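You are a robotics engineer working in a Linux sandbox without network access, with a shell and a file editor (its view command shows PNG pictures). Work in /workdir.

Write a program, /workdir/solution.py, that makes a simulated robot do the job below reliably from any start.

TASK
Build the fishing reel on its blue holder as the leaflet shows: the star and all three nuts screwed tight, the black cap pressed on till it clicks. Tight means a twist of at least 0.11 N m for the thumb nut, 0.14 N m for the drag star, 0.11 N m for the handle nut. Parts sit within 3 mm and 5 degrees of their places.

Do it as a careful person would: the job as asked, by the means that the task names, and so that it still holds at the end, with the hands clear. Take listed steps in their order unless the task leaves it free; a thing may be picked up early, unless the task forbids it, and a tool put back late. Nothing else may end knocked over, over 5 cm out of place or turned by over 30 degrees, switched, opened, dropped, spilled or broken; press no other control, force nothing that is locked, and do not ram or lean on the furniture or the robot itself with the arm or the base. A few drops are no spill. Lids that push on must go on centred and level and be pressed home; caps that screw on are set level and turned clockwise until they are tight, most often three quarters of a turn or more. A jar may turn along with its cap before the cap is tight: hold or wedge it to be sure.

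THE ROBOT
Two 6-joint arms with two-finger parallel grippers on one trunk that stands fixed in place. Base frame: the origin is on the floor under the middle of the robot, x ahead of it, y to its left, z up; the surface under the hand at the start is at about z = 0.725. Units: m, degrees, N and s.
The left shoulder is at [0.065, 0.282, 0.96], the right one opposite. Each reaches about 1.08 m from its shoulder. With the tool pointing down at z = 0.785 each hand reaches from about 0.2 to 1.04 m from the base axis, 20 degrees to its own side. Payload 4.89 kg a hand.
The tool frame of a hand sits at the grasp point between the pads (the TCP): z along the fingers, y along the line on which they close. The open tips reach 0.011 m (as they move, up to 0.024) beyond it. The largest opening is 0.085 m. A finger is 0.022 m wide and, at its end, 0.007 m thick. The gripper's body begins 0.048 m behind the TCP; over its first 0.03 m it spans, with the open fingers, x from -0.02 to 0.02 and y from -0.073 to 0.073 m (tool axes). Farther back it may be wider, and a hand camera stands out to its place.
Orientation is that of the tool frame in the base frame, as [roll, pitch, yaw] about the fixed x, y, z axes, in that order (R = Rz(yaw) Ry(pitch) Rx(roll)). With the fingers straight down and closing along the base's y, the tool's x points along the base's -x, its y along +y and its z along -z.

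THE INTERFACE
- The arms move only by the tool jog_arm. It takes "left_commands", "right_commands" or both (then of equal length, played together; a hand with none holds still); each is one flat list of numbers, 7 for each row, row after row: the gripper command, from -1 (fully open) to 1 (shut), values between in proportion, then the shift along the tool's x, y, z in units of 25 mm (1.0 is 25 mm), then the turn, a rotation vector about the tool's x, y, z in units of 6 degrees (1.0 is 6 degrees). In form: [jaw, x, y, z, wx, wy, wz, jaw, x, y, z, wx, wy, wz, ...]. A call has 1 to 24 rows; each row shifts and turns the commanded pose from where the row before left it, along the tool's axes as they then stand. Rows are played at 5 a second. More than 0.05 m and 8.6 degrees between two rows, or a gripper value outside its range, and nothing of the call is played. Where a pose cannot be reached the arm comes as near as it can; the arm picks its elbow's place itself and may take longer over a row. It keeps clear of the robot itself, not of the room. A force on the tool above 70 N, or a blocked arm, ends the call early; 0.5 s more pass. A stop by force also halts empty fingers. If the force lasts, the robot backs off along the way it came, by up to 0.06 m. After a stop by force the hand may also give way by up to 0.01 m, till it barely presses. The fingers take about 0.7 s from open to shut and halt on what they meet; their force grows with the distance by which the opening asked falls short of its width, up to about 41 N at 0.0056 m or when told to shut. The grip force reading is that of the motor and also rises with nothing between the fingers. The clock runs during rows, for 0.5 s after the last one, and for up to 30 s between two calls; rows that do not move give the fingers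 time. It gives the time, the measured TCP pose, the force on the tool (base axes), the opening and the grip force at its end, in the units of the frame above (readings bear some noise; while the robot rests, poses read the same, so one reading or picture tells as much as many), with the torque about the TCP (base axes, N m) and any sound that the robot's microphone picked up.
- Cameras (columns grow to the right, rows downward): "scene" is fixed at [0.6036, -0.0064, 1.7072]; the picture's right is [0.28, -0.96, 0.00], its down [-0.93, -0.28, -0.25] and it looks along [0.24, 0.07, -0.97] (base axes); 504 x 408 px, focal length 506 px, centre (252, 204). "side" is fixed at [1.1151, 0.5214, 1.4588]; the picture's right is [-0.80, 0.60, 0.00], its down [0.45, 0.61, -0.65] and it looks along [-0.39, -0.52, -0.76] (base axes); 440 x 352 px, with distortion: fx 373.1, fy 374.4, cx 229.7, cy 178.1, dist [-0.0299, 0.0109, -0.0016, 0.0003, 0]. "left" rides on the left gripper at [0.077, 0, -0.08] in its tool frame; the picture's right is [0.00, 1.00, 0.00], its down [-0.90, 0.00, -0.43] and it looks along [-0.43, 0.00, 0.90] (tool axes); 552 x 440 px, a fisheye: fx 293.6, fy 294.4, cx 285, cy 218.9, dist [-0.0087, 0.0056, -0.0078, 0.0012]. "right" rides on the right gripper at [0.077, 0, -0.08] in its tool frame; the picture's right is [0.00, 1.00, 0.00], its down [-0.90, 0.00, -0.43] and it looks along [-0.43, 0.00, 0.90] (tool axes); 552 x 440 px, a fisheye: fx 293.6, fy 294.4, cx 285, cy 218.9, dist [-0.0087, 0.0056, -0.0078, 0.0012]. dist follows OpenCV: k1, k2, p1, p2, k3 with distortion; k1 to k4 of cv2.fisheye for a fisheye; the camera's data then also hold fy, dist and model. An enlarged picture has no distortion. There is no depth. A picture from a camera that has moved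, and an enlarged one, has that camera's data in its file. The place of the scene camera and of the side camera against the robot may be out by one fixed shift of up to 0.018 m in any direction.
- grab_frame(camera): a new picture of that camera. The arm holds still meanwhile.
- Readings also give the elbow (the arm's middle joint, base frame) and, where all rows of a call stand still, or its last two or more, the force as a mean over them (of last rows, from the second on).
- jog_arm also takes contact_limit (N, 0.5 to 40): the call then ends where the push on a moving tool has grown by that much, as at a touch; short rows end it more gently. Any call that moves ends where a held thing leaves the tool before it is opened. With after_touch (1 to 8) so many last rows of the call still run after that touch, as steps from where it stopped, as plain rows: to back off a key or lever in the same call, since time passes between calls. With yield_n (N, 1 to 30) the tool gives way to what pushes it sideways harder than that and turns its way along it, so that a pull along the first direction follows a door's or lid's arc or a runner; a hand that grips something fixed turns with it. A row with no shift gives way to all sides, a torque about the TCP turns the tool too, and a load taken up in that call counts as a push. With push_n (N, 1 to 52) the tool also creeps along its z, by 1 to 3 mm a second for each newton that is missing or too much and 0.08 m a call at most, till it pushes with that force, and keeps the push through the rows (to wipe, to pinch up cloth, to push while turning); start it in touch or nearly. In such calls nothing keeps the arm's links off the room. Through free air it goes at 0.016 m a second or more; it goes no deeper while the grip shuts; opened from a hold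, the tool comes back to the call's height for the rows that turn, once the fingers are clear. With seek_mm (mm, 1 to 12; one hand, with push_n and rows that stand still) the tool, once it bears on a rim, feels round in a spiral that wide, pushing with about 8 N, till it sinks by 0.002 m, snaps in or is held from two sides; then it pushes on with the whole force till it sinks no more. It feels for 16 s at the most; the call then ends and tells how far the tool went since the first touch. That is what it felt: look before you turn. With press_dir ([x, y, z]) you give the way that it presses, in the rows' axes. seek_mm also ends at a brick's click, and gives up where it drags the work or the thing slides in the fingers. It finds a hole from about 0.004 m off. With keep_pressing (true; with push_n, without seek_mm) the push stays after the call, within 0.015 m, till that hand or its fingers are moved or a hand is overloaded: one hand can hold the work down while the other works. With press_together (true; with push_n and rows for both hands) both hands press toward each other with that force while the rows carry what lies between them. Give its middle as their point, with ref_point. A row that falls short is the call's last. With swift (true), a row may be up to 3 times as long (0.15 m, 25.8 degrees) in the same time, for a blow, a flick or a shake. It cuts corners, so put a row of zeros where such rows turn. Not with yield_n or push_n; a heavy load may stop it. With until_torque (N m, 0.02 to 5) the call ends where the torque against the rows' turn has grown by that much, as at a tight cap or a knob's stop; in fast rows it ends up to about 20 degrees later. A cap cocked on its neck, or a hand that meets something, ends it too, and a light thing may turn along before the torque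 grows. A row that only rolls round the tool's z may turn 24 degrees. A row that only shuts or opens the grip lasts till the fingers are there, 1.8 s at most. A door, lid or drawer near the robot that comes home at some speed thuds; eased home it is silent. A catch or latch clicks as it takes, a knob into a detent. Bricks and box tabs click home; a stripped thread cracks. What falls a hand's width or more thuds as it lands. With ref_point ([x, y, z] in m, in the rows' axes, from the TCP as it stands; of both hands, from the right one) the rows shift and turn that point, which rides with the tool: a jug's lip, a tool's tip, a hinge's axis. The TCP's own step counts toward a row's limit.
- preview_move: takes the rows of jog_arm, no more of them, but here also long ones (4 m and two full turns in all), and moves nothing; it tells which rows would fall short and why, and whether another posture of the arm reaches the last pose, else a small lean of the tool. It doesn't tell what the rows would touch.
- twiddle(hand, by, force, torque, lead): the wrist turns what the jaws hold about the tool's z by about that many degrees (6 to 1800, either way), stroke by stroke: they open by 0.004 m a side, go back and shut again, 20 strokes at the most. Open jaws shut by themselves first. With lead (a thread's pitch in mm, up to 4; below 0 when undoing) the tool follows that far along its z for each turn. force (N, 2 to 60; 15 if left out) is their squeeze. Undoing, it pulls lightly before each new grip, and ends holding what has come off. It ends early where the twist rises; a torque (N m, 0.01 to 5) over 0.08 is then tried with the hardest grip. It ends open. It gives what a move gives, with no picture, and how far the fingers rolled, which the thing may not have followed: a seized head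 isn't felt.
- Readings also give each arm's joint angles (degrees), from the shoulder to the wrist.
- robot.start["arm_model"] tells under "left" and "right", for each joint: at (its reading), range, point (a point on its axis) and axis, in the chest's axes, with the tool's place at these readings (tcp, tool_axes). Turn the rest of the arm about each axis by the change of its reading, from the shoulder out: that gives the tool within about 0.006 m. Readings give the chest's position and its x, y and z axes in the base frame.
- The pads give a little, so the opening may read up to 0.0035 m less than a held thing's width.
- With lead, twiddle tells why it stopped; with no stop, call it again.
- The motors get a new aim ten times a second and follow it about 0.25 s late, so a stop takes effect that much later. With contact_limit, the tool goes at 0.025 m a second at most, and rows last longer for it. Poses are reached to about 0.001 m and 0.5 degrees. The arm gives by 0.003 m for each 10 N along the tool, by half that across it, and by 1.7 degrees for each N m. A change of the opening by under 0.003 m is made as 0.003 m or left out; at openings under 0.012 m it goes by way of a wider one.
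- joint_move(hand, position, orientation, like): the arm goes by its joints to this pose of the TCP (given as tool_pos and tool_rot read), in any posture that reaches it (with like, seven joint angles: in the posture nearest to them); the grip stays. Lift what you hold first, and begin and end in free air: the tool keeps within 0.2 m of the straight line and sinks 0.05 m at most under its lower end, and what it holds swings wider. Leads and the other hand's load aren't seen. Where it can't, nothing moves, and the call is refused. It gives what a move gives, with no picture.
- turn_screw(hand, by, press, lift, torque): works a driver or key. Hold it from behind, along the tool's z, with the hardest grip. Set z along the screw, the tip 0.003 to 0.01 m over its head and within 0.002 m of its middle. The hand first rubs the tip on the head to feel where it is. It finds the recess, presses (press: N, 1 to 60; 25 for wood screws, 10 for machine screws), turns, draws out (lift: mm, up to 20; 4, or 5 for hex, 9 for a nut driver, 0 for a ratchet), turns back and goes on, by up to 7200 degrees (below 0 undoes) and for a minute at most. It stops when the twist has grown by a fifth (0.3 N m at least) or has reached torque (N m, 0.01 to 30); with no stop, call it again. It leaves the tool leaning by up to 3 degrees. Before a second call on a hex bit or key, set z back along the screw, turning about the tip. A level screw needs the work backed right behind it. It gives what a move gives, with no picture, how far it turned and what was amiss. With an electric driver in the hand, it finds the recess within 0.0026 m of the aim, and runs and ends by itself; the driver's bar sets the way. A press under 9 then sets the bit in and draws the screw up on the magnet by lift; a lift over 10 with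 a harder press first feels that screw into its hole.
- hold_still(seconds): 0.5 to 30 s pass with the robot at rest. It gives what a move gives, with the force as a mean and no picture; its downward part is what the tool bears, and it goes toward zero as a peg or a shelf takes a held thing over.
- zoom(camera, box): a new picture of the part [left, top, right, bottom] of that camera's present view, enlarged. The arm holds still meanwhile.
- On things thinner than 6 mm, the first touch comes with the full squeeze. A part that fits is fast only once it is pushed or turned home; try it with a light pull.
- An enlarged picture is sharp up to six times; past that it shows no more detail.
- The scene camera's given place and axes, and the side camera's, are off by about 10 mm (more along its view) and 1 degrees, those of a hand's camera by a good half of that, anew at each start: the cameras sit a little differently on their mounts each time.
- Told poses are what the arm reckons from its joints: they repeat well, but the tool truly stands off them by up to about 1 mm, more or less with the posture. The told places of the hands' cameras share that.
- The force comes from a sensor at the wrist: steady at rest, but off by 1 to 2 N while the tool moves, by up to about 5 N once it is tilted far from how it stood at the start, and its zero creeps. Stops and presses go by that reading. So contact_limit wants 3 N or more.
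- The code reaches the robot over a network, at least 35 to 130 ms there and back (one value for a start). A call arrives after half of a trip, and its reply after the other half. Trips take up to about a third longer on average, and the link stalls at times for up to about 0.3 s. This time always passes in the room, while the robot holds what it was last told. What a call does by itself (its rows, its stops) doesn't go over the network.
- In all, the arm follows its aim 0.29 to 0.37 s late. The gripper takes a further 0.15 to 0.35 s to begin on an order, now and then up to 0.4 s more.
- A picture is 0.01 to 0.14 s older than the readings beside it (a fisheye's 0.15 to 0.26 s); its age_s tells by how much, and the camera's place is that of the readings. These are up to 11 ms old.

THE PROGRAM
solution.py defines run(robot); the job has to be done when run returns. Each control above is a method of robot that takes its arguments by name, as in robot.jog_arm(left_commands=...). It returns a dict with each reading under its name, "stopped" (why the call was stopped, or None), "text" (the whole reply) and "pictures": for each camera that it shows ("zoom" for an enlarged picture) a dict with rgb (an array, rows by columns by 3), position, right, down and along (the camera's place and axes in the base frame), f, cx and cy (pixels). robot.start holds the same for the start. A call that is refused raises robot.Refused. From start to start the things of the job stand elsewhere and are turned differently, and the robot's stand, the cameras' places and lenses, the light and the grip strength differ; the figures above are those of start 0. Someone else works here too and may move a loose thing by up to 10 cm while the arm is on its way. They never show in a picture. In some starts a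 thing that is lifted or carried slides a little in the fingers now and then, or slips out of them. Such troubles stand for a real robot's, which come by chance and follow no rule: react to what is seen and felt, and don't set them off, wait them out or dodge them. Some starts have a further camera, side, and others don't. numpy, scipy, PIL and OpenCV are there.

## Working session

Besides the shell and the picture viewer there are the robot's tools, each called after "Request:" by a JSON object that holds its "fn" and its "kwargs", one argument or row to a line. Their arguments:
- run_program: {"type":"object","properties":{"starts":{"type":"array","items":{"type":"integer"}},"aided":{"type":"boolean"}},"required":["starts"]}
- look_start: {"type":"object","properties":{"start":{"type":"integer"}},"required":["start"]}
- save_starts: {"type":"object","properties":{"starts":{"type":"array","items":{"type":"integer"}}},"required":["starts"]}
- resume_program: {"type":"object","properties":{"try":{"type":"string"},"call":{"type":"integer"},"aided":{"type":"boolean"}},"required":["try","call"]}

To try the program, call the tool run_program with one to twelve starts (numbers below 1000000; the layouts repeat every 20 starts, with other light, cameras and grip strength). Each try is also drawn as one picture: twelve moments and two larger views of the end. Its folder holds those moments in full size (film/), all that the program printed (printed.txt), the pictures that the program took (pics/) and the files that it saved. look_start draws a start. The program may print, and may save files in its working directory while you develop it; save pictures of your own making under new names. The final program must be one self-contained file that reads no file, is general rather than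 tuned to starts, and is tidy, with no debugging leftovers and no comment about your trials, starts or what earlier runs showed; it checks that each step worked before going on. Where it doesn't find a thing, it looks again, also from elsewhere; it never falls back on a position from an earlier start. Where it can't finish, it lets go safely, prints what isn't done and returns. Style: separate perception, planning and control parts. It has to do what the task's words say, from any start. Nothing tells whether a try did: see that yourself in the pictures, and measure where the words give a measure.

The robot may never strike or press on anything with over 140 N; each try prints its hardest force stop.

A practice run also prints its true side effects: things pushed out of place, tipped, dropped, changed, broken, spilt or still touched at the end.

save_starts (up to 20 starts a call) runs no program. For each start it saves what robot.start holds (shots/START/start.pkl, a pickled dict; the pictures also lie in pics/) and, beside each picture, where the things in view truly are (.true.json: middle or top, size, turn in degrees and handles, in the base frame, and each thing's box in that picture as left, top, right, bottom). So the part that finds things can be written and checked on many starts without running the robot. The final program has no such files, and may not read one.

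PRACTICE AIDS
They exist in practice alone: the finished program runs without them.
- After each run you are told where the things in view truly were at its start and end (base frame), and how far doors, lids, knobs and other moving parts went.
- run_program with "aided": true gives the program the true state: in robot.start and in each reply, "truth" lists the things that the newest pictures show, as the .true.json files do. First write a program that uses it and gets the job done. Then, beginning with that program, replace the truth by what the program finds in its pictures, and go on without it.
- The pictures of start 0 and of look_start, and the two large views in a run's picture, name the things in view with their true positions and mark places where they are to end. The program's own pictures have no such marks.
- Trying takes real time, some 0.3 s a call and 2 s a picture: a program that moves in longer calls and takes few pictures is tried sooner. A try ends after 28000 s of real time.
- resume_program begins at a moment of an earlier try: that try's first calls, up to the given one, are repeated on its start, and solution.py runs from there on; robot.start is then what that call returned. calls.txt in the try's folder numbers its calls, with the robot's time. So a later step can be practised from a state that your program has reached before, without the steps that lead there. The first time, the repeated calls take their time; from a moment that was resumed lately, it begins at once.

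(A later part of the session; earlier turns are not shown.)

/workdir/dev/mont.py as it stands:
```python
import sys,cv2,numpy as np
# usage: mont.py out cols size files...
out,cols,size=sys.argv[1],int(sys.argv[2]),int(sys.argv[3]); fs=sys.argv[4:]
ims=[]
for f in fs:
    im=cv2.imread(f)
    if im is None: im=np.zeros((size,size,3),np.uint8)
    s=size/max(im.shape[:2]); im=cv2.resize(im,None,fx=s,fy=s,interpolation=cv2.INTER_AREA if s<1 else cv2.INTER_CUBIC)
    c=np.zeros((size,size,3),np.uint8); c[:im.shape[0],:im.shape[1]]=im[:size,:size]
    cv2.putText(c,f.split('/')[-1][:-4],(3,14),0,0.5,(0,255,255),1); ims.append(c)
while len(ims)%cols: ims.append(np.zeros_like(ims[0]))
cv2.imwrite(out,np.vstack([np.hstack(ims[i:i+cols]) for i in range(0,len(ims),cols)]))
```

```bash
cd /workdir; f(){ grep -v '^ *$' runs/013_start$1/printed.txt | sed 's/stopped in row/row/; s/(right hand): the force on the tool changed.*/touch/; s/(left hand): the force on the tool changed.*/touch/' | cut -c1-230; }; f 6 | sed -n '/== 10/,$p' | grep -vE '^(down|lift|up)'
```

```text
== 10 cover right lean 0 pickheading -100 place -278 drop 0.0
grip           t=278/404 p=[ 838.  -155.2  793.9] d=[0.1 0.3 0.2] a=0.2 F=[0.1 0.4 0.1] T=[-0.09  0.01 -0.03] w=17.7 g=33.9  
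over           t=286/414 p=[789.3  -0.4 953. ] d=[-0.7 -0.4  0.3] a=0.2 F=[ 0.1  0.  -0.6] T=[-0.01 -0.03 -0.02] w=17.7 g=33.6  
   inhand [-0.2 -0.3 -0.3] tilt 0 yaw 0 
in 0.5         t=290/427 p=[789.7   0.1 870.2] d=[-0.3  0.1  2. ] a=0.3 F=[ 0.1 -1.2  3.6] T=[ 0.09  0.08 -0.07] w=17.7 g=33.5  
open           t=292/437 p=[789.7   0.1 870.2] d=[-0.3  0.1  2. ] a=0.3 F=[ 0.5 -0.1  0. ] T=[ 0.    0.05 -0.02] w=26.7 g=0.0  
== 11 nut right lean 15 pickheading 30 place 20 drop 0.0
grip           t=301/448 p=[718.9 110.7 766.4] d=[-0.6 -0.3 -0.2] a=0.3 F=[ 0.5 -0.5 -0.7] T=[ 0.08 -0.02 -0.01] w=14.8 g=33.3  
over           t=305/454 p=[751.9   4.1 890.3] d=[-0.9 -0.4 -0.8] a=0.1 F=[ 0.5 -0.7 -0.9] T=[0.11 0.   0.  ] w=14.8 g=33.7  
   inhand [0.3 0.5 0.3] tilt 1 yaw -3 
in 3.5         t=307/460 p=[751.9   4.2 877.1] d=[0. 0. 0.] a=0.0 F=[ 0.5 -0.9 -0.5] T=[0.12 0.01 0.02] w=14.8 g=33.7 row 5 touch
push 3.4       t=308/467 p=[751.9   4.2 877. ] d=[0.  0.  2.9] a=0.1 F=[ 0.1 -1.3  4.6] T=[0.1  0.09 0.02] w=14.8 g=33.2  
nut0 60 h=3.3  t=312/488 p=[752.8   8.9 876.9] d=[ 0.  -0.2  0.9] a=0.2 F=[ 0.8 -2.1  3.6] T=[ 0.03 -0.03  0.  ] w=14.8 g=33.9  
nut1 120 h=2.0 t=322/524 p=[751.7   9.1 875.6] d=[-1.1 -0.  -0.1] a=0.3 F=[0.5 1.3 0.6] T=[-0.01 -0.03 -0.01] w=15.9 g=33.7  
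nut2 120 h=2.1 t=332/562 p=[751.4   9.2 875.7] d=[-1.4  0.1  0.3] a=0.5 F=[5.  1.4 0.8] T=[ 0.05 -0.1   0.02] w=15.7 g=34.1  
nut3 120 h=2.4 t=343/611 p=[751.    9.2 876. ] d=[-1.8  0.1  0.8] a=0.5 F=[5.8 2.2 0.2] T=[-0.01 -0.1   0.02] w=14.8 g=34.0  
nut4 120 h=3.1 t=355/659 p=[750.4   9.2 876.7] d=[-2.4  0.1  1.8] a=0.6 F=[6.4 4.4 0.5] T=[ 0.08 -0.16  0.06] w=15.9 g=34.2  
nut5 120 h=3.5 t=365/716 p=[748.6   9.5 877.1] d=[-4.2  0.4  2.5] a=0.7 F=[6.4 5.7 0.5] T=[ 0.26 -0.05  0.07] w=14.8 g=34.0  
nut6 120 h=2.7 t=376/781 p=[747.5   9.3 876.3] d=[-5.3  0.2  1.9] a=0.6 F=[7.4 6.3 0.5] T=[ 0.29 -0.15  0.07] w=15.7 g=33.8  
nut7 120 h=3.1 t=389/865 p=[746.6   9.6 876.7] d=[-6.2  0.5  2.6] a=0.9 F=[7.8 8.7 0.2] T=[ 0.28 -0.26  0.1 ] w=14.8 g=33.9  
nut8 120 h=3.6 t=401/947 p=[745.6   9.  877.2] d=[-7.2 -0.1  3.4] a=1.1 F=[7.5 9.2 0.6] T=[ 0.32 -0.21  0.08] w=14.8 g=33.7  
nut9 120 h=2.8 t=414/1046 p=[745.9   9.6 876.4] d=[0. 0. 0.] a=0.0 F=[ 5.4  1.7 -1.5] T=[-0.02 -0.03  0.01] w=14.8 g=33.7 row 16 (right hand): the torque grew by the amount asked; the commanded pose is now the measured on 
   turned -116.30000000000001 row 16 (right hand): the torque grew by the amount asked; the commanded pose is now the measured one
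more           t=417/1076 p=[748.5  12.3 876.5] d=[ 0.2 -1.3  0.1] a=0.4 F=[ 6.6 -1.3  0.4] T=[ 0.04 -0.15  0.04] w=14.8 g=33.9  
   turned -140.2
open           t=419/1085 p=[748.3  12.3 876.8] d=[-0.  -1.3  0.4] a=0.6 F=[ 0.3 -0.2  0.4] T=[ 0.02  0.   -0.02] w=24.9 g=0.1  
== 12 cap left lean 28 pickheading -40 place -60 drop 0.0
grip           t=433/1101 p=[ 760.6 -296.1  767.1] d=[-2.6  0.  -0.4] a=0.3 F=[0.4 0.6 0.7] T=[-0.09  0.07 -0.01] w=24.1 g=33.9  
over           t=440/1114 p=[784.2   6.2 892.4] d=[-2.  -0.4 -0.1] a=0.2 F=[ 0.8  0.8 -0.1] T=[-0.13  0.08 -0.05] w=24.1 g=34.0  
   inhand [ 0.9 -1.6  1.1] tilt 0 yaw 0 
in 7.3         t=442/1124 p=[784.5   6.1 883.8] d=[0. 0. 0.] a=0.0 F=[0.2 0.8 0.7] T=[-0.09  0.01  0.  ] w=24.1 g=33.6 row 5 touch
press10 7.1    t=444/1143 p=[784.8   5.9 883.6] d=[0. 0. 0.] a=0.0 F=[-0.7  0.9 11. ] T=[-0.12  0.09 -0.01] w=24.1 g=34.4  
press20 2.4    t=446/1161 p=[785.    4.7 878.9] d=[0. 0. 0.] a=0.0 F=[-2.2 -0.7 19.2] T=[-0.24 -0.06 -0.06] w=24.1 g=33.3  
press30 -0.9   t=448/1182 p=[784.7   4.9 875.6] d=[0. 0. 0.] a=0.0 F=[-3.6 -2.3 28. ] T=[-0.37  0.02 -0.15] w=24.1 g=33.4  
press40 -3.1   t=450/1223 p=[784.9   5.  873.4] d=[0. 0. 0.] a=0.0 F=[-2.6 -1.9 40. ] T=[-0.52  0.09 -0.15] w=23.5 g=34.1  
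open           t=452/1246 p=[785.8   5.4 873.8] d=[0.9 0.4 0.4] a=0.4 F=[0.5 0.6 0. ] T=[-0.09  0.06 -0.04] w=32.5 g=0.0  
MISMATCH [  0.2   0.1 -22.2] 1.8753865700006747 time: 453.5|left_tool_pos: [0.7851, 0.0051, 0.9028]|left_tool_rot: [179.8, 27.8, 119.9]|left_wrist_force: [0.1, 0.9, 0.0]|left_wrist_torque: [-0.14, 0.01, -0.04]|left_width: 0.0328|l
== 13 star right lean 0 pickheading 30 place 60 drop 0.0
grip           t=465/1272 p=[ 758.  -205.5  763.7] d=[-2.  -0.5  0.2] a=0.3 F=[ 0.3 -2.9  0.3] T=[-0.05 -0.02 -0.03] w=42.9 g=33.7  
over           t=470/1282 p=[788.4 -24.4 919.5] d=[-1.6 -0.4  1. ] a=0.5 F=[ 0.1 -0.3 -0.1] T=[ 0.05 -0.01 -0.03] w=42.9 g=33.8  
   inhand [-0.3  0.3  0. ] tilt 0 yaw 0 
LOST star
   now []
```

```bash
cd /workdir; python - <<'E'
import pickle,glob
for n in ['11_nut_over','11_on']+[f'11_st{i}' for i in range(10)]+['11_nut_done','12_cap_over','12_cap_done']:
    d=pickle.load(open(f'runs/013_start6/{n}.pkl','rb')); tr=d['truth']; tr=tr['things'] if isinstance(tr,dict) else tr
    print(n,d['p'].round(1),[(t['name'],t['centre'],t['yaw'],t['tilt'],t['foot_top_z']) for t in tr if t['name'] in('thumb nut','spool cap','side cover') and abs(t['centre'][1])<0.05])
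print(d['truth'] if not isinstance(d['truth'],dict) else {k:(v if k!='things' else v[:1]) for k,v in d['truth'].items()})
E
grep -v '^ *$' runs/013_start4/printed.txt | cut -c1-250 | sed -n '/== 1 /,$p' | head -12;  grep -v '^ *$' runs/013_start9/printed.txt | cut -c1-330 | sed -n '/== 1 /,$p' | head -6; python dev/mont.py tmp/m.png 4 400 runs/013_start6/11_on.png runs/013_start6/11_st{1,9}.png runs/013_start6/11_nut_done.png runs/013_start6/12_cap_{over,done}.png runs/013_start19/10_cover_stuck2.png runs/013_start18/10_cover_over.png runs/013_start4/1_plate_{pre,grip,over,stuck0}.png
```

```text
11_nut_over [751.9   4.1 890.3] [('side cover', [0.79, -0.003, 0.833], -89.0, 0, [0.813, 0.854]), ('thumb nut', [0.756, 0.006, 0.867], 179.0, 1, [0.861, 0.874])]
11_on [751.9   4.2 877. ] [('side cover', [0.79, -0.003, 0.833], -90.0, 0, [0.813, 0.854]), ('thumb nut', [0.756, 0.006, 0.854], 178.0, 0, [0.848, 0.861])]
11_st0 [752.8   8.9 876.9] [('side cover', [0.79, -0.003, 0.833], -90.0, 0, [0.813, 0.854]), ('thumb nut', [0.756, 0.006, 0.854], 118.0, 0, [0.848, 0.861])]
11_st1 [751.7   9.1 875.6] [('side cover', [0.789, -0.003, 0.833], -89.0, 0, [0.813, 0.854]), ('thumb nut', [0.756, 0.006, 0.854], -2.0, 0, [0.847, 0.86])]
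11_st2 [751.4   9.2 875.7] [('side cover', [0.789, -0.003, 0.833], -89.0, 0, [0.813, 0.854]), ('thumb nut', [0.756, 0.006, 0.854], -121.0, 0, [0.847, 0.86])]
11_st3 [751.    9.2 876. ] [('side cover', [0.789, -0.004, 0.834], -90.0, 0, [0.813, 0.854]), ('thumb nut', [0.756, 0.006, 0.853], 119.0, 0, [0.847, 0.86])]
11_st4 [750.4   9.2 876.7] [('side cover', [0.788, -0.004, 0.834], -90.0, 0, [0.813, 0.854]), ('thumb nut', [0.755, 0.006, 0.853], -1.0, 0, [0.847, 0.86])]
11_st5 [748.6   9.5 877.1] [('side cover', [0.788, -0.005, 0.834], -90.0, 0, [0.813, 0.855]), ('thumb nut', [0.755, 0.005, 0.853], -109.0, 0, [0.847, 0.86])]
11_st6 [747.5   9.3 876.3] [('side cover', [0.787, -0.004, 0.834], -90.0, 1, [0.813, 0.856]), ('thumb nut', [0.754, 0.005, 0.853], 133.0, 1, [0.846, 0.86])]
11_st7 [746.6   9.6 876.7] [('side cover', [0.786, -0.004, 0.835], -90.0, 1, [0.813, 0.856]), ('thumb nut', [0.753, 0.005, 0.853], 28.0, 1, [0.846, 0.859])]
11_st8 [745.6   9.  877.2] [('side cover', [0.786, -0.005, 0.835], -90.0, 1, [0.813, 0.857]), ('thumb nut', [0.752, 0.004, 0.853], -62.0, 1, [0.846, 0.859])]
11_st9 [745.9   9.6 876.4] [('side cover', [0.787, -0.005, 0.834], -90.0, 1, [0.813, 0.855]), ('thumb nut', [0.753, 0.005, 0.852], -148.0, 1, [0.845, 0.859])]
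11_nut_done [746.9  13.1 926.4] [('side cover', [0.788, -0.004, 0.833], -90.0, 0, [0.813, 0.854]), ('thumb nut', [0.755, 0.005, 0.852], -172.0, 0, [0.845, 0.858])]
12_cap_over [784.2   6.2 892.4] [('side cover', [0.788, -0.004, 0.833], -90.0, 0, [0.813, 0.854]), ('thumb nut', [0.755, 0.005, 0.852], -172.0, 0, [0.845, 0.858]), ('spool cap', [0.789, -0.002, 0.869], -108.0, 0, [0.863, 0.876])]
12_cap_done [785.1   5.1 902.8] [('side cover', [0.789, -0.004, 0.833], -90.0, 0, [0.813, 0.854]), ('thumb nut', [0.755, 0.005, 0.852], -172.0, 0, [0.845, 0.858]), ('spool cap', [0.79, -0.003, 0.857], -109.0, 20, [0.845, 0.869])]
[{'name': 'braid spool', 'centre': [0.788, -0.001, 0.789], 'size': [0.056, 0.056, 0.056], 'yaw': -80.0, 'tilt': 0, 'foot_top_z': [0.761, 0.817]}, {'name': 'drive plate', 'centre': [0.788, -0.005, 0.848], 'size': [0.087, 0.08, 0.079], 'yaw': -90.0, 'tilt': 0, 'foot_top_z': [0.809, 0.888]}, {'name': 'pinion', 'centre': [0.788, -0.001, 0.824], 'size': [0.013, 0.013, 0.015], 'yaw': 177.0, 'tilt': 0, 'foot_top_z': [0.817, 0.832]}, {'name': 'ratchet wheel', 'centre': [0.788, -0.025, 0.816], 'size': [0.026, 0.026, 0.007], 'yaw': -69.0, 'tilt': 0, 'foot_top_z': [0.813, 0.82]}, {'name': 'main gear', 'centre': [0.788, -0.026, 0.825], 'size': [0.034, 0.034, 0.01], 'yaw': -150.0, 'tilt': 0, 'foot_top_z': [0.82, 0.83]}, {'name': 'carbon washer', 'centre': [0.788, -0.025, 0.831], 'size': [0.03, 0.03, 0.002], 'yaw': -134.0, 'tilt': 0, 'foot_top_z': [0.83, 0.832]}, {'name': 'steel washer', 'centre': [0.788, -0.025, 0.833], 'size': [0.03, 0.03, 0.002], 'yaw': -126.0, 'tilt': 0, 'foot_top_z': [0.832, 0.834]}, {'name': 'carbon washer', 'centre': [0.788, -0.025, 0.834], 'size': [0.03, 0.03, 0.002], 'yaw': -127.0, 'tilt': 0, 'foot_top_z': [0.833, 0.835]}, {'name': 'steel washer',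 'centre': [0.788, -0.025, 0.836], 'size': [0.03, 0.03, 0.002], 'yaw': -123.0, 'tilt': 0, 'foot_top_z': [0.835, 0.837]}, {'name': 'spacer sleeve', 'centre': [0.788, -0.025, 0.847], 'size': [0.016, 0.016, 0.02], 'yaw': 32.0, 'tilt': 0, 'foot_top_z': [0.837, 0.858]}, {'name': 'side cover', 'centre': [0.789, -0.004, 0.833], 'size': [0.087, 0.08, 0.041], 'yaw': -90.0, 'tilt': 0, 'foot_top_z': [0.813, 0.854]}, {'name': 'crank handle', 'centre': [0.87, -0.289, 0.751], 'size': [0.102, 0.018, 0.028], 'yaw': 61.0, 'tilt': 0, 'foot_top_z': [0.737, 0.765]}, {'name': 'thumb nut', 'centre': [0.755, 0.005, 0.852], 'size': [0.016, 0.016, 0.013], 'yaw': -172.0, 'tilt': 0, 'foot_top_z': [0.845, 0.858]}, {'name': 'thumb nut', 'centre': [0.697, -0.116, 0.743], 'size': [0.016, 0.016, 0.013], 'yaw': -65.0, 'tilt': 0, 'foot_top_z': [0.737, 0.75]}, {'name': 'spool cap', 'centre': [0.79, -0.003, 0.857], 'size': [0.024, 0.024, 0.014], 'yaw': -109.0, 'tilt': 20, 'foot_top_z': [0.845, 0.869]}, {'name': 'drag star', 'centre': [0.759, -0.206, 0.746], 'size': [0.05, 0.043, 0.01], 'yaw': -90.0, 'tilt': 0, 'foot_top_z': [0.741, 0.75]}]
== 1 plate left lean 0 pickheading -10 place -10 drop 0.0
down           t=92/89 p=[850.1 321.  809.2] d=[ 0.1  0.  -0.4] a=0.2 F=[ 0.  -0.1  0.4] T=[ 0.01 -0.01  0.  ] w=18.7 g=0.0  
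grip           t=93/91 p=[850.1 321.  809.2] d=[ 0.1  0.  -0.4] a=0.2 F=[ 0.3 -0.3  0.3] T=[-0.01  0.    0.02] w=9.7 g=31.7  
lift           t=94/94 p=[849.7 321.3 834.2] d=[-0.3  0.3 -0.4] a=0.2 F=[-0.1  0.1 -1.5] T=[-0.03 -0.02  0.  ] w=9.7 g=31.9  
over           t=96/96 p=[832.1 249.  967.7] d=[ 0.1 -0.3 -0.3] a=0.1 F=[-0.3 -0.1 -0.4] T=[ 0.01 -0.05  0.01] w=0.0 g=25.8  
   inhand [  24.5   21.5 -172.2] tilt 10 yaw 38 SLIP
LOST plate
   now [([0.859, 0.292, 0.783], 10, [0.733, 0.832])]
== 1 plate left lean 0 pickheading 0 place -38 drop 0.0
down           t=110/110 p=[872.2 275.3 795.1] d=[ 0.6 -0.5 -0.5] a=0.2 F=[-0.2 -0.3  0.1] T=[ 0.03 -0.03  0.01] w=18.5 g=0.1  
grip           t=112/113 p=[872.9 276.3 799.4] d=[1.3 0.5 3.8] a=0.8 F=[0.  1.3 7.5] T=[0.39 0.03 0.  ] w=9.9 g=31.5  
lift           t=113/117 p=[872.8 275.4 820.6] d=[ 1.2 -0.4 -0. ] a=0.2 F=[-0.4 -0.3 -1.5] T=[ 0.03 -0.08 -0.01] w=9.7 g=32.0  
== 1 plate left lean 0 pickheading -20 place -20 drop 0.0
down           t=103/110 p=[848.3 221.2 809.6] d=[-1.7  0.2 -0. ] a=0.3 F=[-0.3  0.5 -0.4] T=[-0.07 -0.07  0.01] w=18.9 g=0.0  
grip           t=104/113 p=[848.3 221.3 809.6] d=[-1.7  0.3 -0. ] a=0.2 F=[-1.   0.4  0.1] T=[-0.07 -0.13  0.  ] w=9.6 g=40.9  
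lift           t=106/116 p=[848.1 221.2 835.1] d=[-1.9  0.2  0.5] a=0.2 F=[-0.1  0.2 -0.9] T=[-0.02 -0.02 -0.01] w=10.0 g=0.1  
over           t=108/120 p=[815.8  85.9 967.7] d=[-0.2 -0.3 -0.2] a=0.1 F=[-0.2 -0.1  0.3] T=[ 0.03 -0.04  0.01] w=0.0 g=33.2  
   inhand [ 134.6   48.3 -230.2] tilt 130 yaw 7 SLIP
```

View /workdir/tmp/m.png

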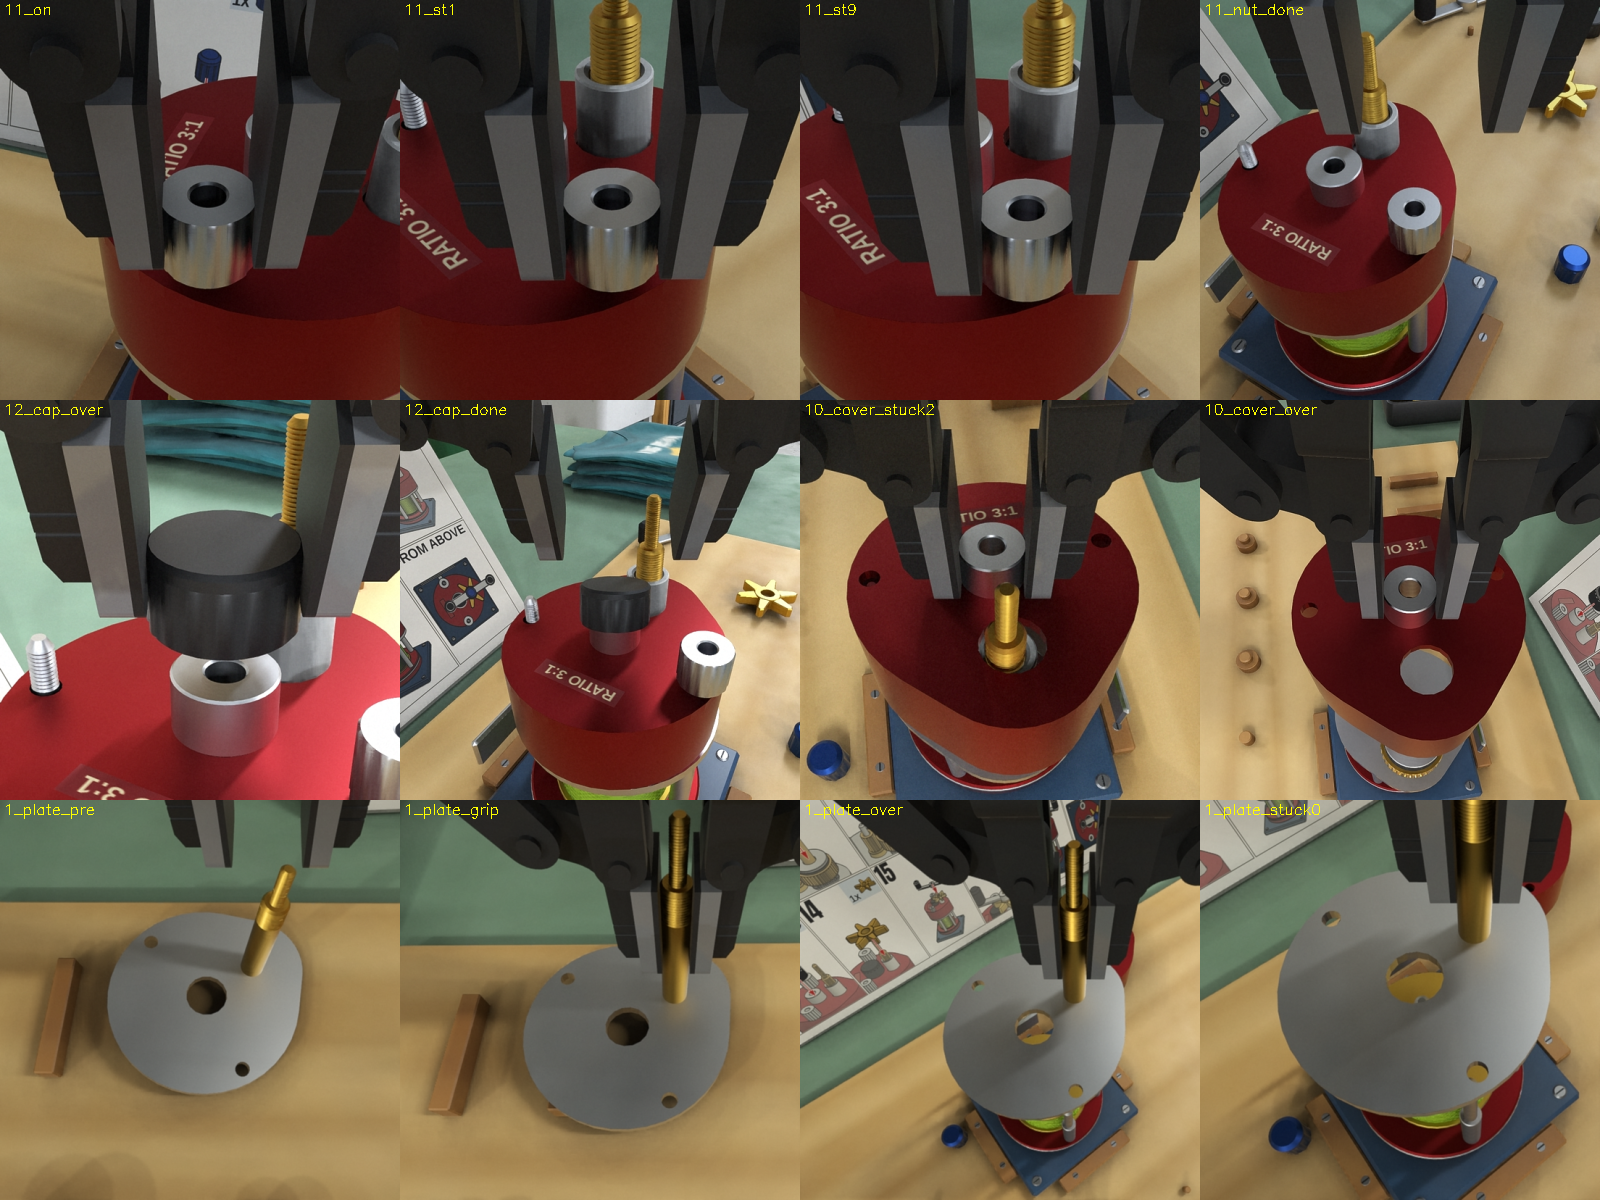

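View /workdir/runs/013_start9/film.png

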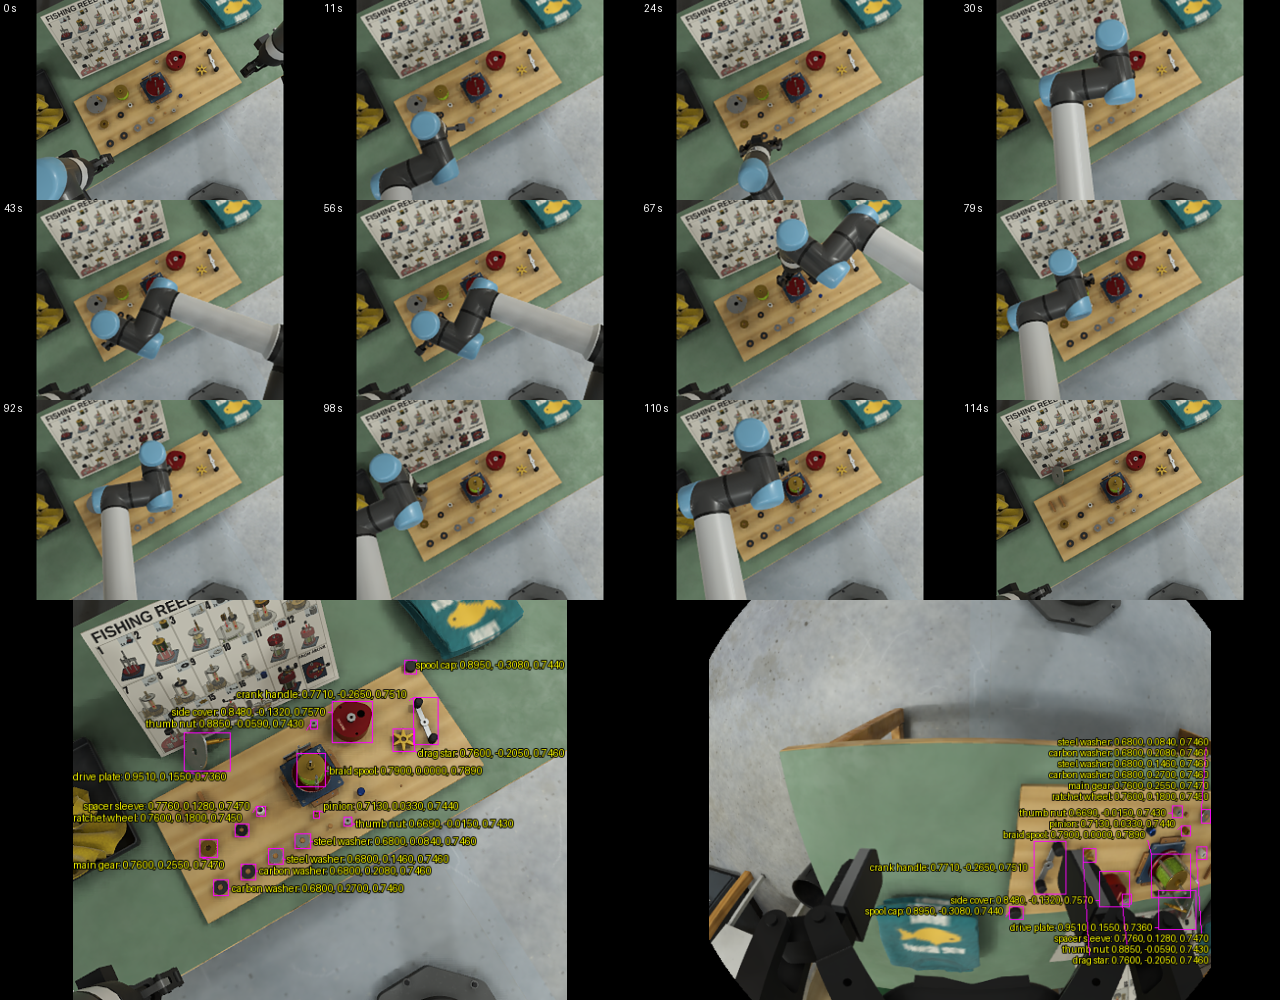

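```bash
cd /workdir
grep -n -E ' (29[0-9]|28[0-9])\.[0-9] s' runs/013_start6/calls.txt | tail -12 | cut -c1-60; python dev/mont.py tmp/m.png 5 320 $(for i in $(seq 0 19); do ls shots/$i/pics/*scene.png; done); python - <<'E'
import pickle
d=pickle.load(open('/workdir/runs/013_start6/11_on.pkl','rb')); print({k:v for k,v in d['pic'].items() if k!='rgb'})
st=pickle.load(open('/workdir/shots/6/start.pkl','rb')); print([(j['at'],j['range']) for j in st['arm_model']['left']['joints']] if 'joints' in st['arm_model']['left'] else st['arm_model']['left'])
E
```

```text
237:237 286.2 s jog_arm
238:238 286.3 s zoom
239:239 286.4 s zoom
240:240 290.5 s jog_arm
241:241 292.1 s jog_arm
242:242 293.2 s jog_arm
243:243 293.3 s zoom
244:244 296.3 s jog_arm
245:245 297.2 s jog_arm
246:246 297.2 s zoom
247:247 298.2 s jog_arm
248:248 299.5 s jog_arm
{'position': array([ 0.6631, -0.0275,  0.9322]), 'right': array([-3.423e-01,  9.396e-01,  3.000e-04]), 'down': array([0.7135, 0.2596, 0.6508]), 'along': array([ 0.6114,  0.2231, -0.7592]), 'f': 906.5, 'cx': 277.6, 'cy': 85.9, 'age_s': 0.161}
{'at': [4.45, 10.54, 0.0, 91.46, 102.12, 90.03, 4.41], 'range': [[-170.0, 170.0], [-95.0, 112.0], [0.0, 0.0], [2.0, 164.0], [-66.0, 273.0], [-170.0, 170.0], [-175.0, 175.0]], 'point': [[0.06, 0.42, 0.0], [0.0493, 0.2824, 0.0], [0.0493, 0.2824, 0.0], [0.137, 0.407, 0.4178], [0.5193, 0.3773, 0.3363], [0.5094, 0.2507, 0.3363], [0.6093, 0.2429, 0.2366]], 'axis': [[0.0, 0.0, -1.0], [0.0775, 0.997, 0.0], [0.0, 0.0, 0.0], [0.0775, 0.997, 0.0], [-0.0775, -0.997, 0.0], [0.997, -0.0775, 0.0021], [-0.0021, -0.0004, 1.0]], 'slides': [False, False, False, False, False, False, False], 'tcp': [0.6096, 0.243, 0.0945], 'tool_axes': [[-1.0, 0.0006, -0.0021], [0.0006, 1.0, 0.0004], [0.0021, 0.0004, -1.0]]}
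```

View /workdir/tmp/m.png

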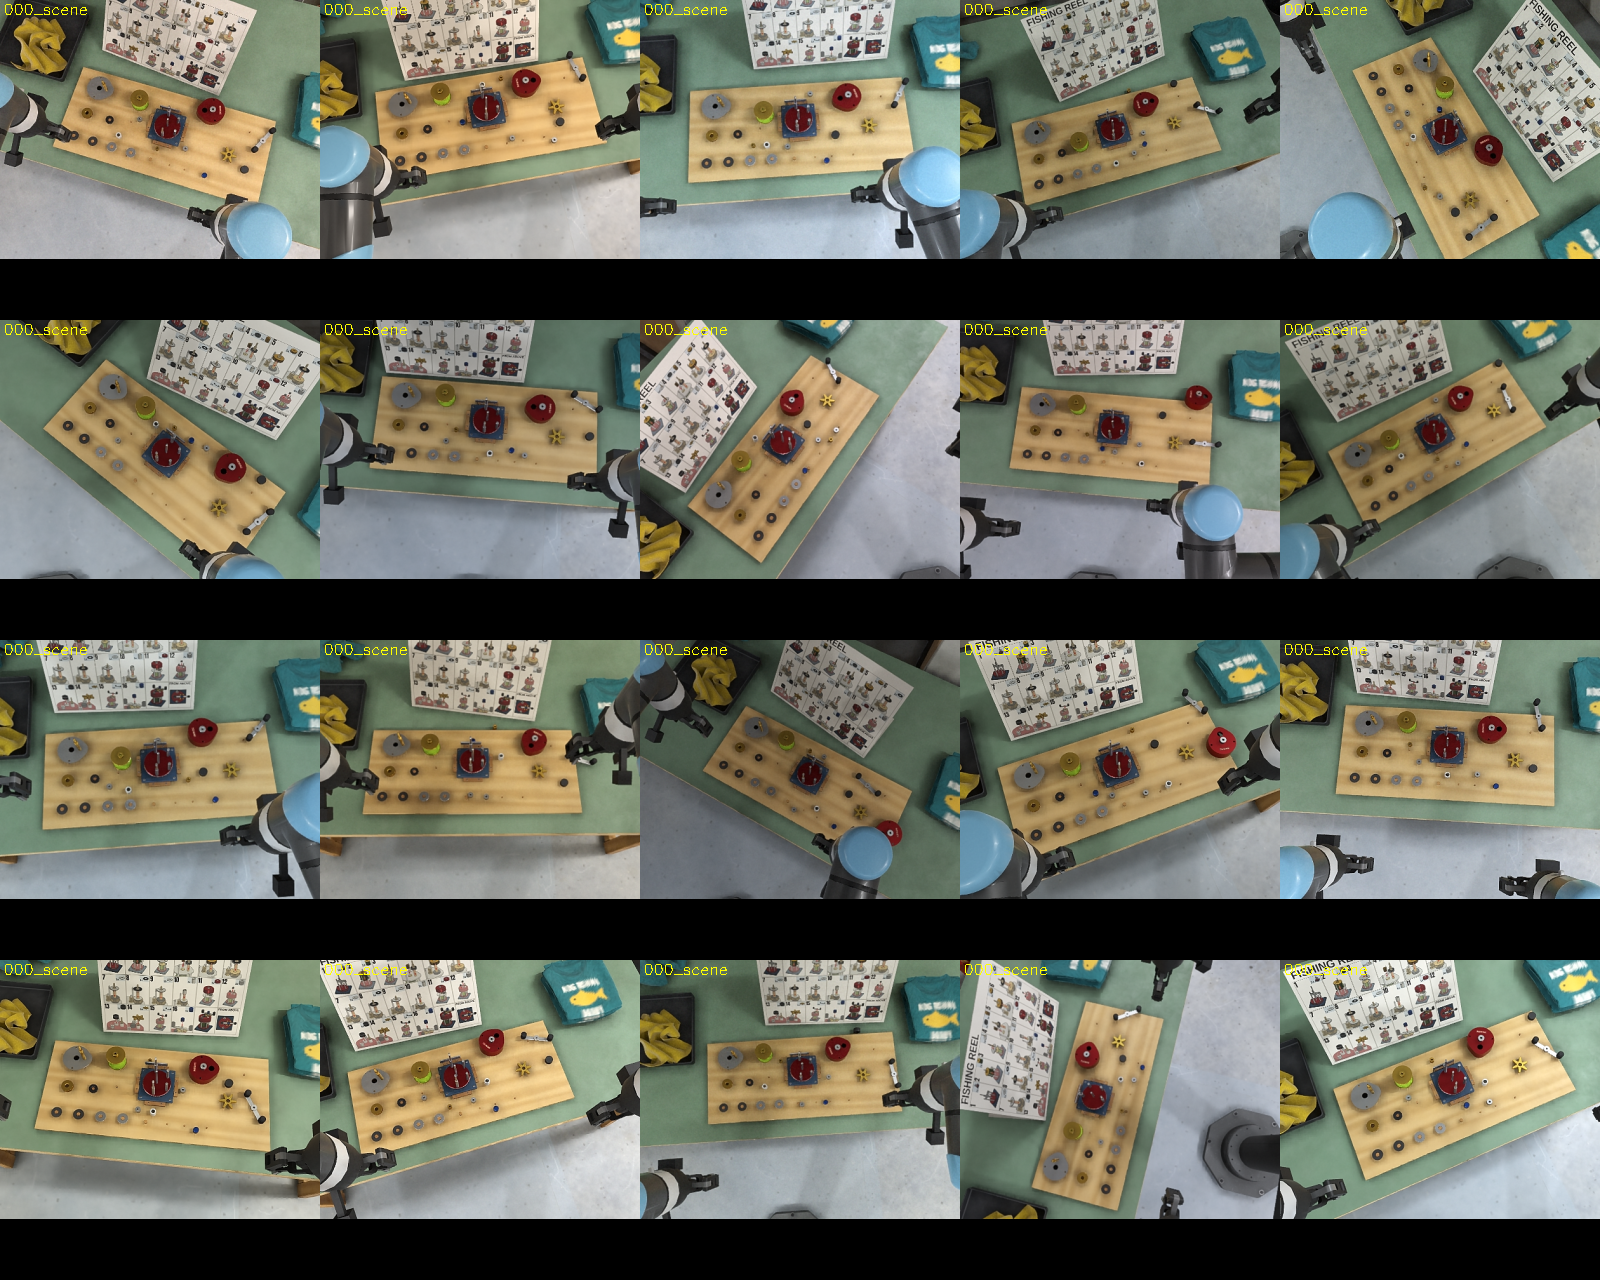

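Request:
{"fn": "save_starts", "kwargs": {
  "starts": [20,21,22,23,26,29,49,69,106,126]
}}

```text
shots/20: start.pkl, pics/000_scene.true.json, pics/000_right.true.json, pics/000_left.true.json, pics/000_side.true.json
shots/21: start.pkl, pics/000_scene.true.json, pics/000_right.true.json, pics/000_left.true.json, pics/000_side.true.json
shots/22: start.pkl, pics/000_scene.true.json, pics/000_right.true.json, pics/000_left.true.json, pics/000_side.true.json
shots/23: start.pkl, pics/000_scene.true.json, pics/000_right.true.json, pics/000_left.true.json, pics/000_side.true.json
shots/26: start.pkl, pics/000_scene.true.json, pics/000_right.true.json, pics/000_left.true.json, pics/000_side.true.json
shots/29: start.pkl, pics/000_scene.true.json, pics/000_right.true.json, pics/000_left.true.json, pics/000_side.true.json
shots/49: start.pkl, pics/000_scene.true.json, pics/000_right.true.json, pics/000_left.true.json, pics/000_side.true.json
shots/69: start.pkl, pics/000_scene.true.json, pics/000_right.true.json, pics/000_left.true.json, pics/000_side.true.json
shots/106: start.pkl, pics/000_scene.true.json, pics/000_right.true.json, pics/000_left.true.json, pics/000_side.true.json
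shots/126: start.pkl, pics/000_scene.true.json, pics/000_right.true.json, pics/000_left.true.json, pics/000_side.true.json
```

```bash
cd /workdir; python dev/mont.py tmp/m.png 5 320 $(for i in 20 21 22 23 26 29 49 69 106 126; do ls shots/$i/pics/*scene.png; done); python - <<'E'
import pickle
for s in (9,29,49,69,6,26,106,126):
    st=pickle.load(open(f'/workdir/shots/{s}/start.pkl','rb')); import json
    t=json.load(open(f'/workdir/shots/{s}/pics/000_scene.true.json')); t=t['things'] if isinstance(t,dict) else t
    print(s,[(x['centre'][:2]) for x in t if x['name'] in('pinion','main gear','side cover')],st['chest position'],st['left_tool_pos'],st['left_tool_rot'],{k:(round(p['f']),p['rgb'].shape[:2]) for k,p in st['pictures'].items()})
E
```

```text
9 [[0.713, 0.033], [0.76, 0.255], [0.848, -0.131]] [0.0001, 0.0001, 0.9599] [0.5932, 0.299, 1.0749] [-180.0, 0.0, -180.0] {'scene': (514, (408, 504)), 'right': (294, (440, 552)), 'left': (294, (440, 552)), 'side': (437, (352, 440))}
29 [[0.713, 0.033], [0.76, 0.255], [0.848, -0.131]] [-0.0001, 0.0002, 0.9601] [0.5864, 0.3294, 1.0724] [-180.0, 0.0, -180.0] {'scene': (523, (408, 504)), 'right': (294, (440, 552)), 'left': (294, (440, 552)), 'side': (380, (352, 440))}
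49 [[0.713, 0.033], [0.76, 0.255], [0.848, -0.131]] [0.0, -0.0002, 0.9602] [0.5591, 0.2918, 1.0671] [180.0, -0.1, -180.0] {'scene': (560, (408, 504)), 'right': (294, (440, 552)), 'left': (294, (440, 552)), 'side': (431, (352, 440))}
69 [[0.713, 0.033], [0.76, 0.255], [0.848, -0.131]] [-0.0001, -0.0002, 0.9601] [0.5565, 0.307, 1.0546] [180.0, 0.0, 180.0] {'scene': (523, (408, 504)), 'right': (294, (440, 552)), 'left': (294, (440, 552)), 'side': (445, (352, 440))}
6 [[0.759, 0.087], [0.76, 0.255], [0.838, -0.152]] [-0.0, -0.0001, 0.9599] [0.6097, 0.2429, 1.0546] [180.0, 0.1, 180.0] {'scene': (553, (408, 504)), 'right': (294, (440, 552)), 'left': (294, (440, 552)), 'side': (465, (352, 440))}
26 [[0.759, 0.087], [0.76, 0.255], [0.838, -0.152]] [0.0001, -0.0002, 0.9602] [0.6632, 0.2838, 1.0151] [-179.9, -0.1, 179.9] {'scene': (508, (408, 504)), 'right': (294, (440, 552)), 'left': (294, (440, 552)), 'side': (470, (352, 440))}
106 [[0.759, 0.087], [0.76, 0.255], [0.838, -0.152]] [0.0, 0.0001, 0.9602] [0.6095, 0.341, 1.0636] [-180.0, 0.0, 180.0] {'scene': (536, (408, 504)), 'right': (294, (440, 552)), 'left': (294, (440, 552)), 'side': (470, (352, 440))}
126 [[0.759, 0.087], [0.76, 0.255], [0.838, -0.152]] [0.0, -0.0, 0.9599] [0.6343, 0.3753, 1.0625] [-180.0, 0.0, 180.0] {'scene': (560, (408, 504)), 'right': (294, (440, 552)), 'left': (294, (440, 552)), 'side': (411, (352, 440))}
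```

View /workdir/tmp/m.png

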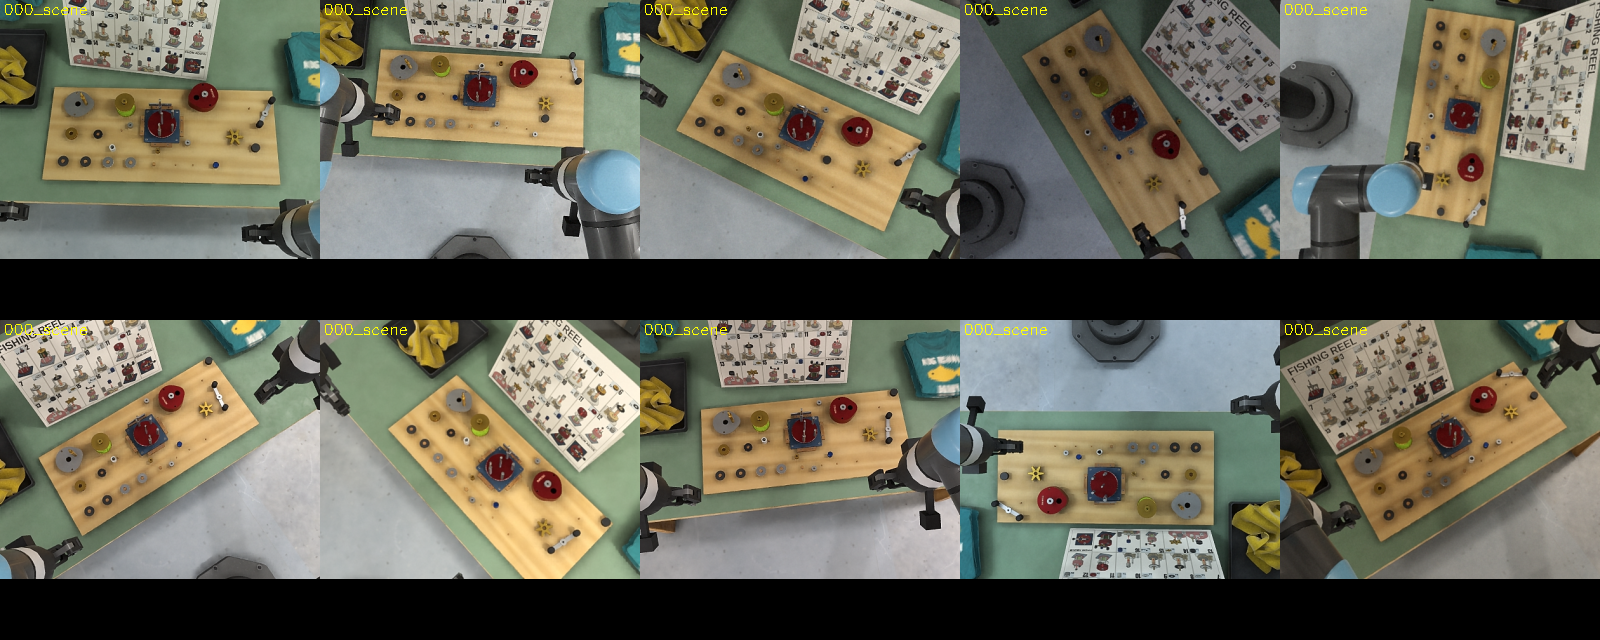

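```bash
cd /workdir
ls runs/006_start0/*.png | head -40 | xargs -n1 basename | tr '\n' ' '; echo; ls runs/013_start6/*.png | xargs -n1 basename | tr '\n' ' '; python dev/mont.py tmp/m.png 3 552 runs/013_start6/h_left_0.png runs/013_start6/h_left_1.png runs/013_start6/h_right_1.png runs/013_start6/1_plate_done.png runs/013_start6/3_pinion_done.png runs/013_start6/9_sleeve_done.png
```

```text
cover_60.png cover_top.png crank_60.png crank_top.png film.png gear_65.png gear_top.png h_45.png h_72.png h_side.png pin_45.png plate_70.png plate_top.png spool_60.png star_60.png star_top.png wash_65.png wash_top.png 
0_spool_done.png 0_spool_grip.png 0_spool_over.png 0_spool_pre.png 10_cover_done.png 10_cover_grip.png 10_cover_over.png 10_cover_pre.png 11_nut_done.png 11_nut_grip.png 11_nut_over.png 11_nut_pre.png 11_on.png 11_st0.png 11_st1.png 11_st2.png 11_st3.png 11_st4.png 11_st5.png 11_st6.png 11_st7.png 11_st8.png 11_st9.png 12_cap_done.png 12_cap_grip.png 12_cap_over.png 12_cap_pre.png 13_star_grip.png 13_star_over.png 13_star_pre.png 1_plate_done.png 1_plate_grip.png 1_plate_over.png 1_plate_pre.png 2_ratchet_done.png 2_ratchet_grip.png 2_ratchet_over.png 2_ratchet_pre.png 3_pinion_done.png 3_pinion_grip.png 3_pinion_over.png 3_pinion_pre.png 4_gear_done.png 4_gear_grip.png 4_gear_over.png 4_gear_pre.png 5_carbon_done.png 5_carbon_grip.png 5_carbon_over.png 5_carbon_pre.png 6_steel_done.png 6_steel_grip.png 6_steel_over.png 6_steel_pre.png 7_carbon_done.png 7_carbon_grip.png 7_carbon_over.png 7_carbon_pre.png 8_steel_done.png 8_steel_grip.png 8_steel_over.png 8_steel_pre.png 9_sleeve_done.png 9_sleeve_grip.png 9_sleeve_over.png 9_sleeve_pre.png c_left_0.png c_left_1.png c_left_2.png c_left_3.png c_left_4.png c_right_0.png c_right_1.png c_right_2.png c_right_3.png c_right_4.png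 film.png h_left_0.png h_left_1.png h_right_0.png h_right_1.png s_left_00.png s_left_01.png s_left_02.png s_left_10.png s_left_11.png s_left_12.png s_right_00.png s_right_01.png s_right_02.png s_right_10.png s_right_11.png s_right_12.png 
```

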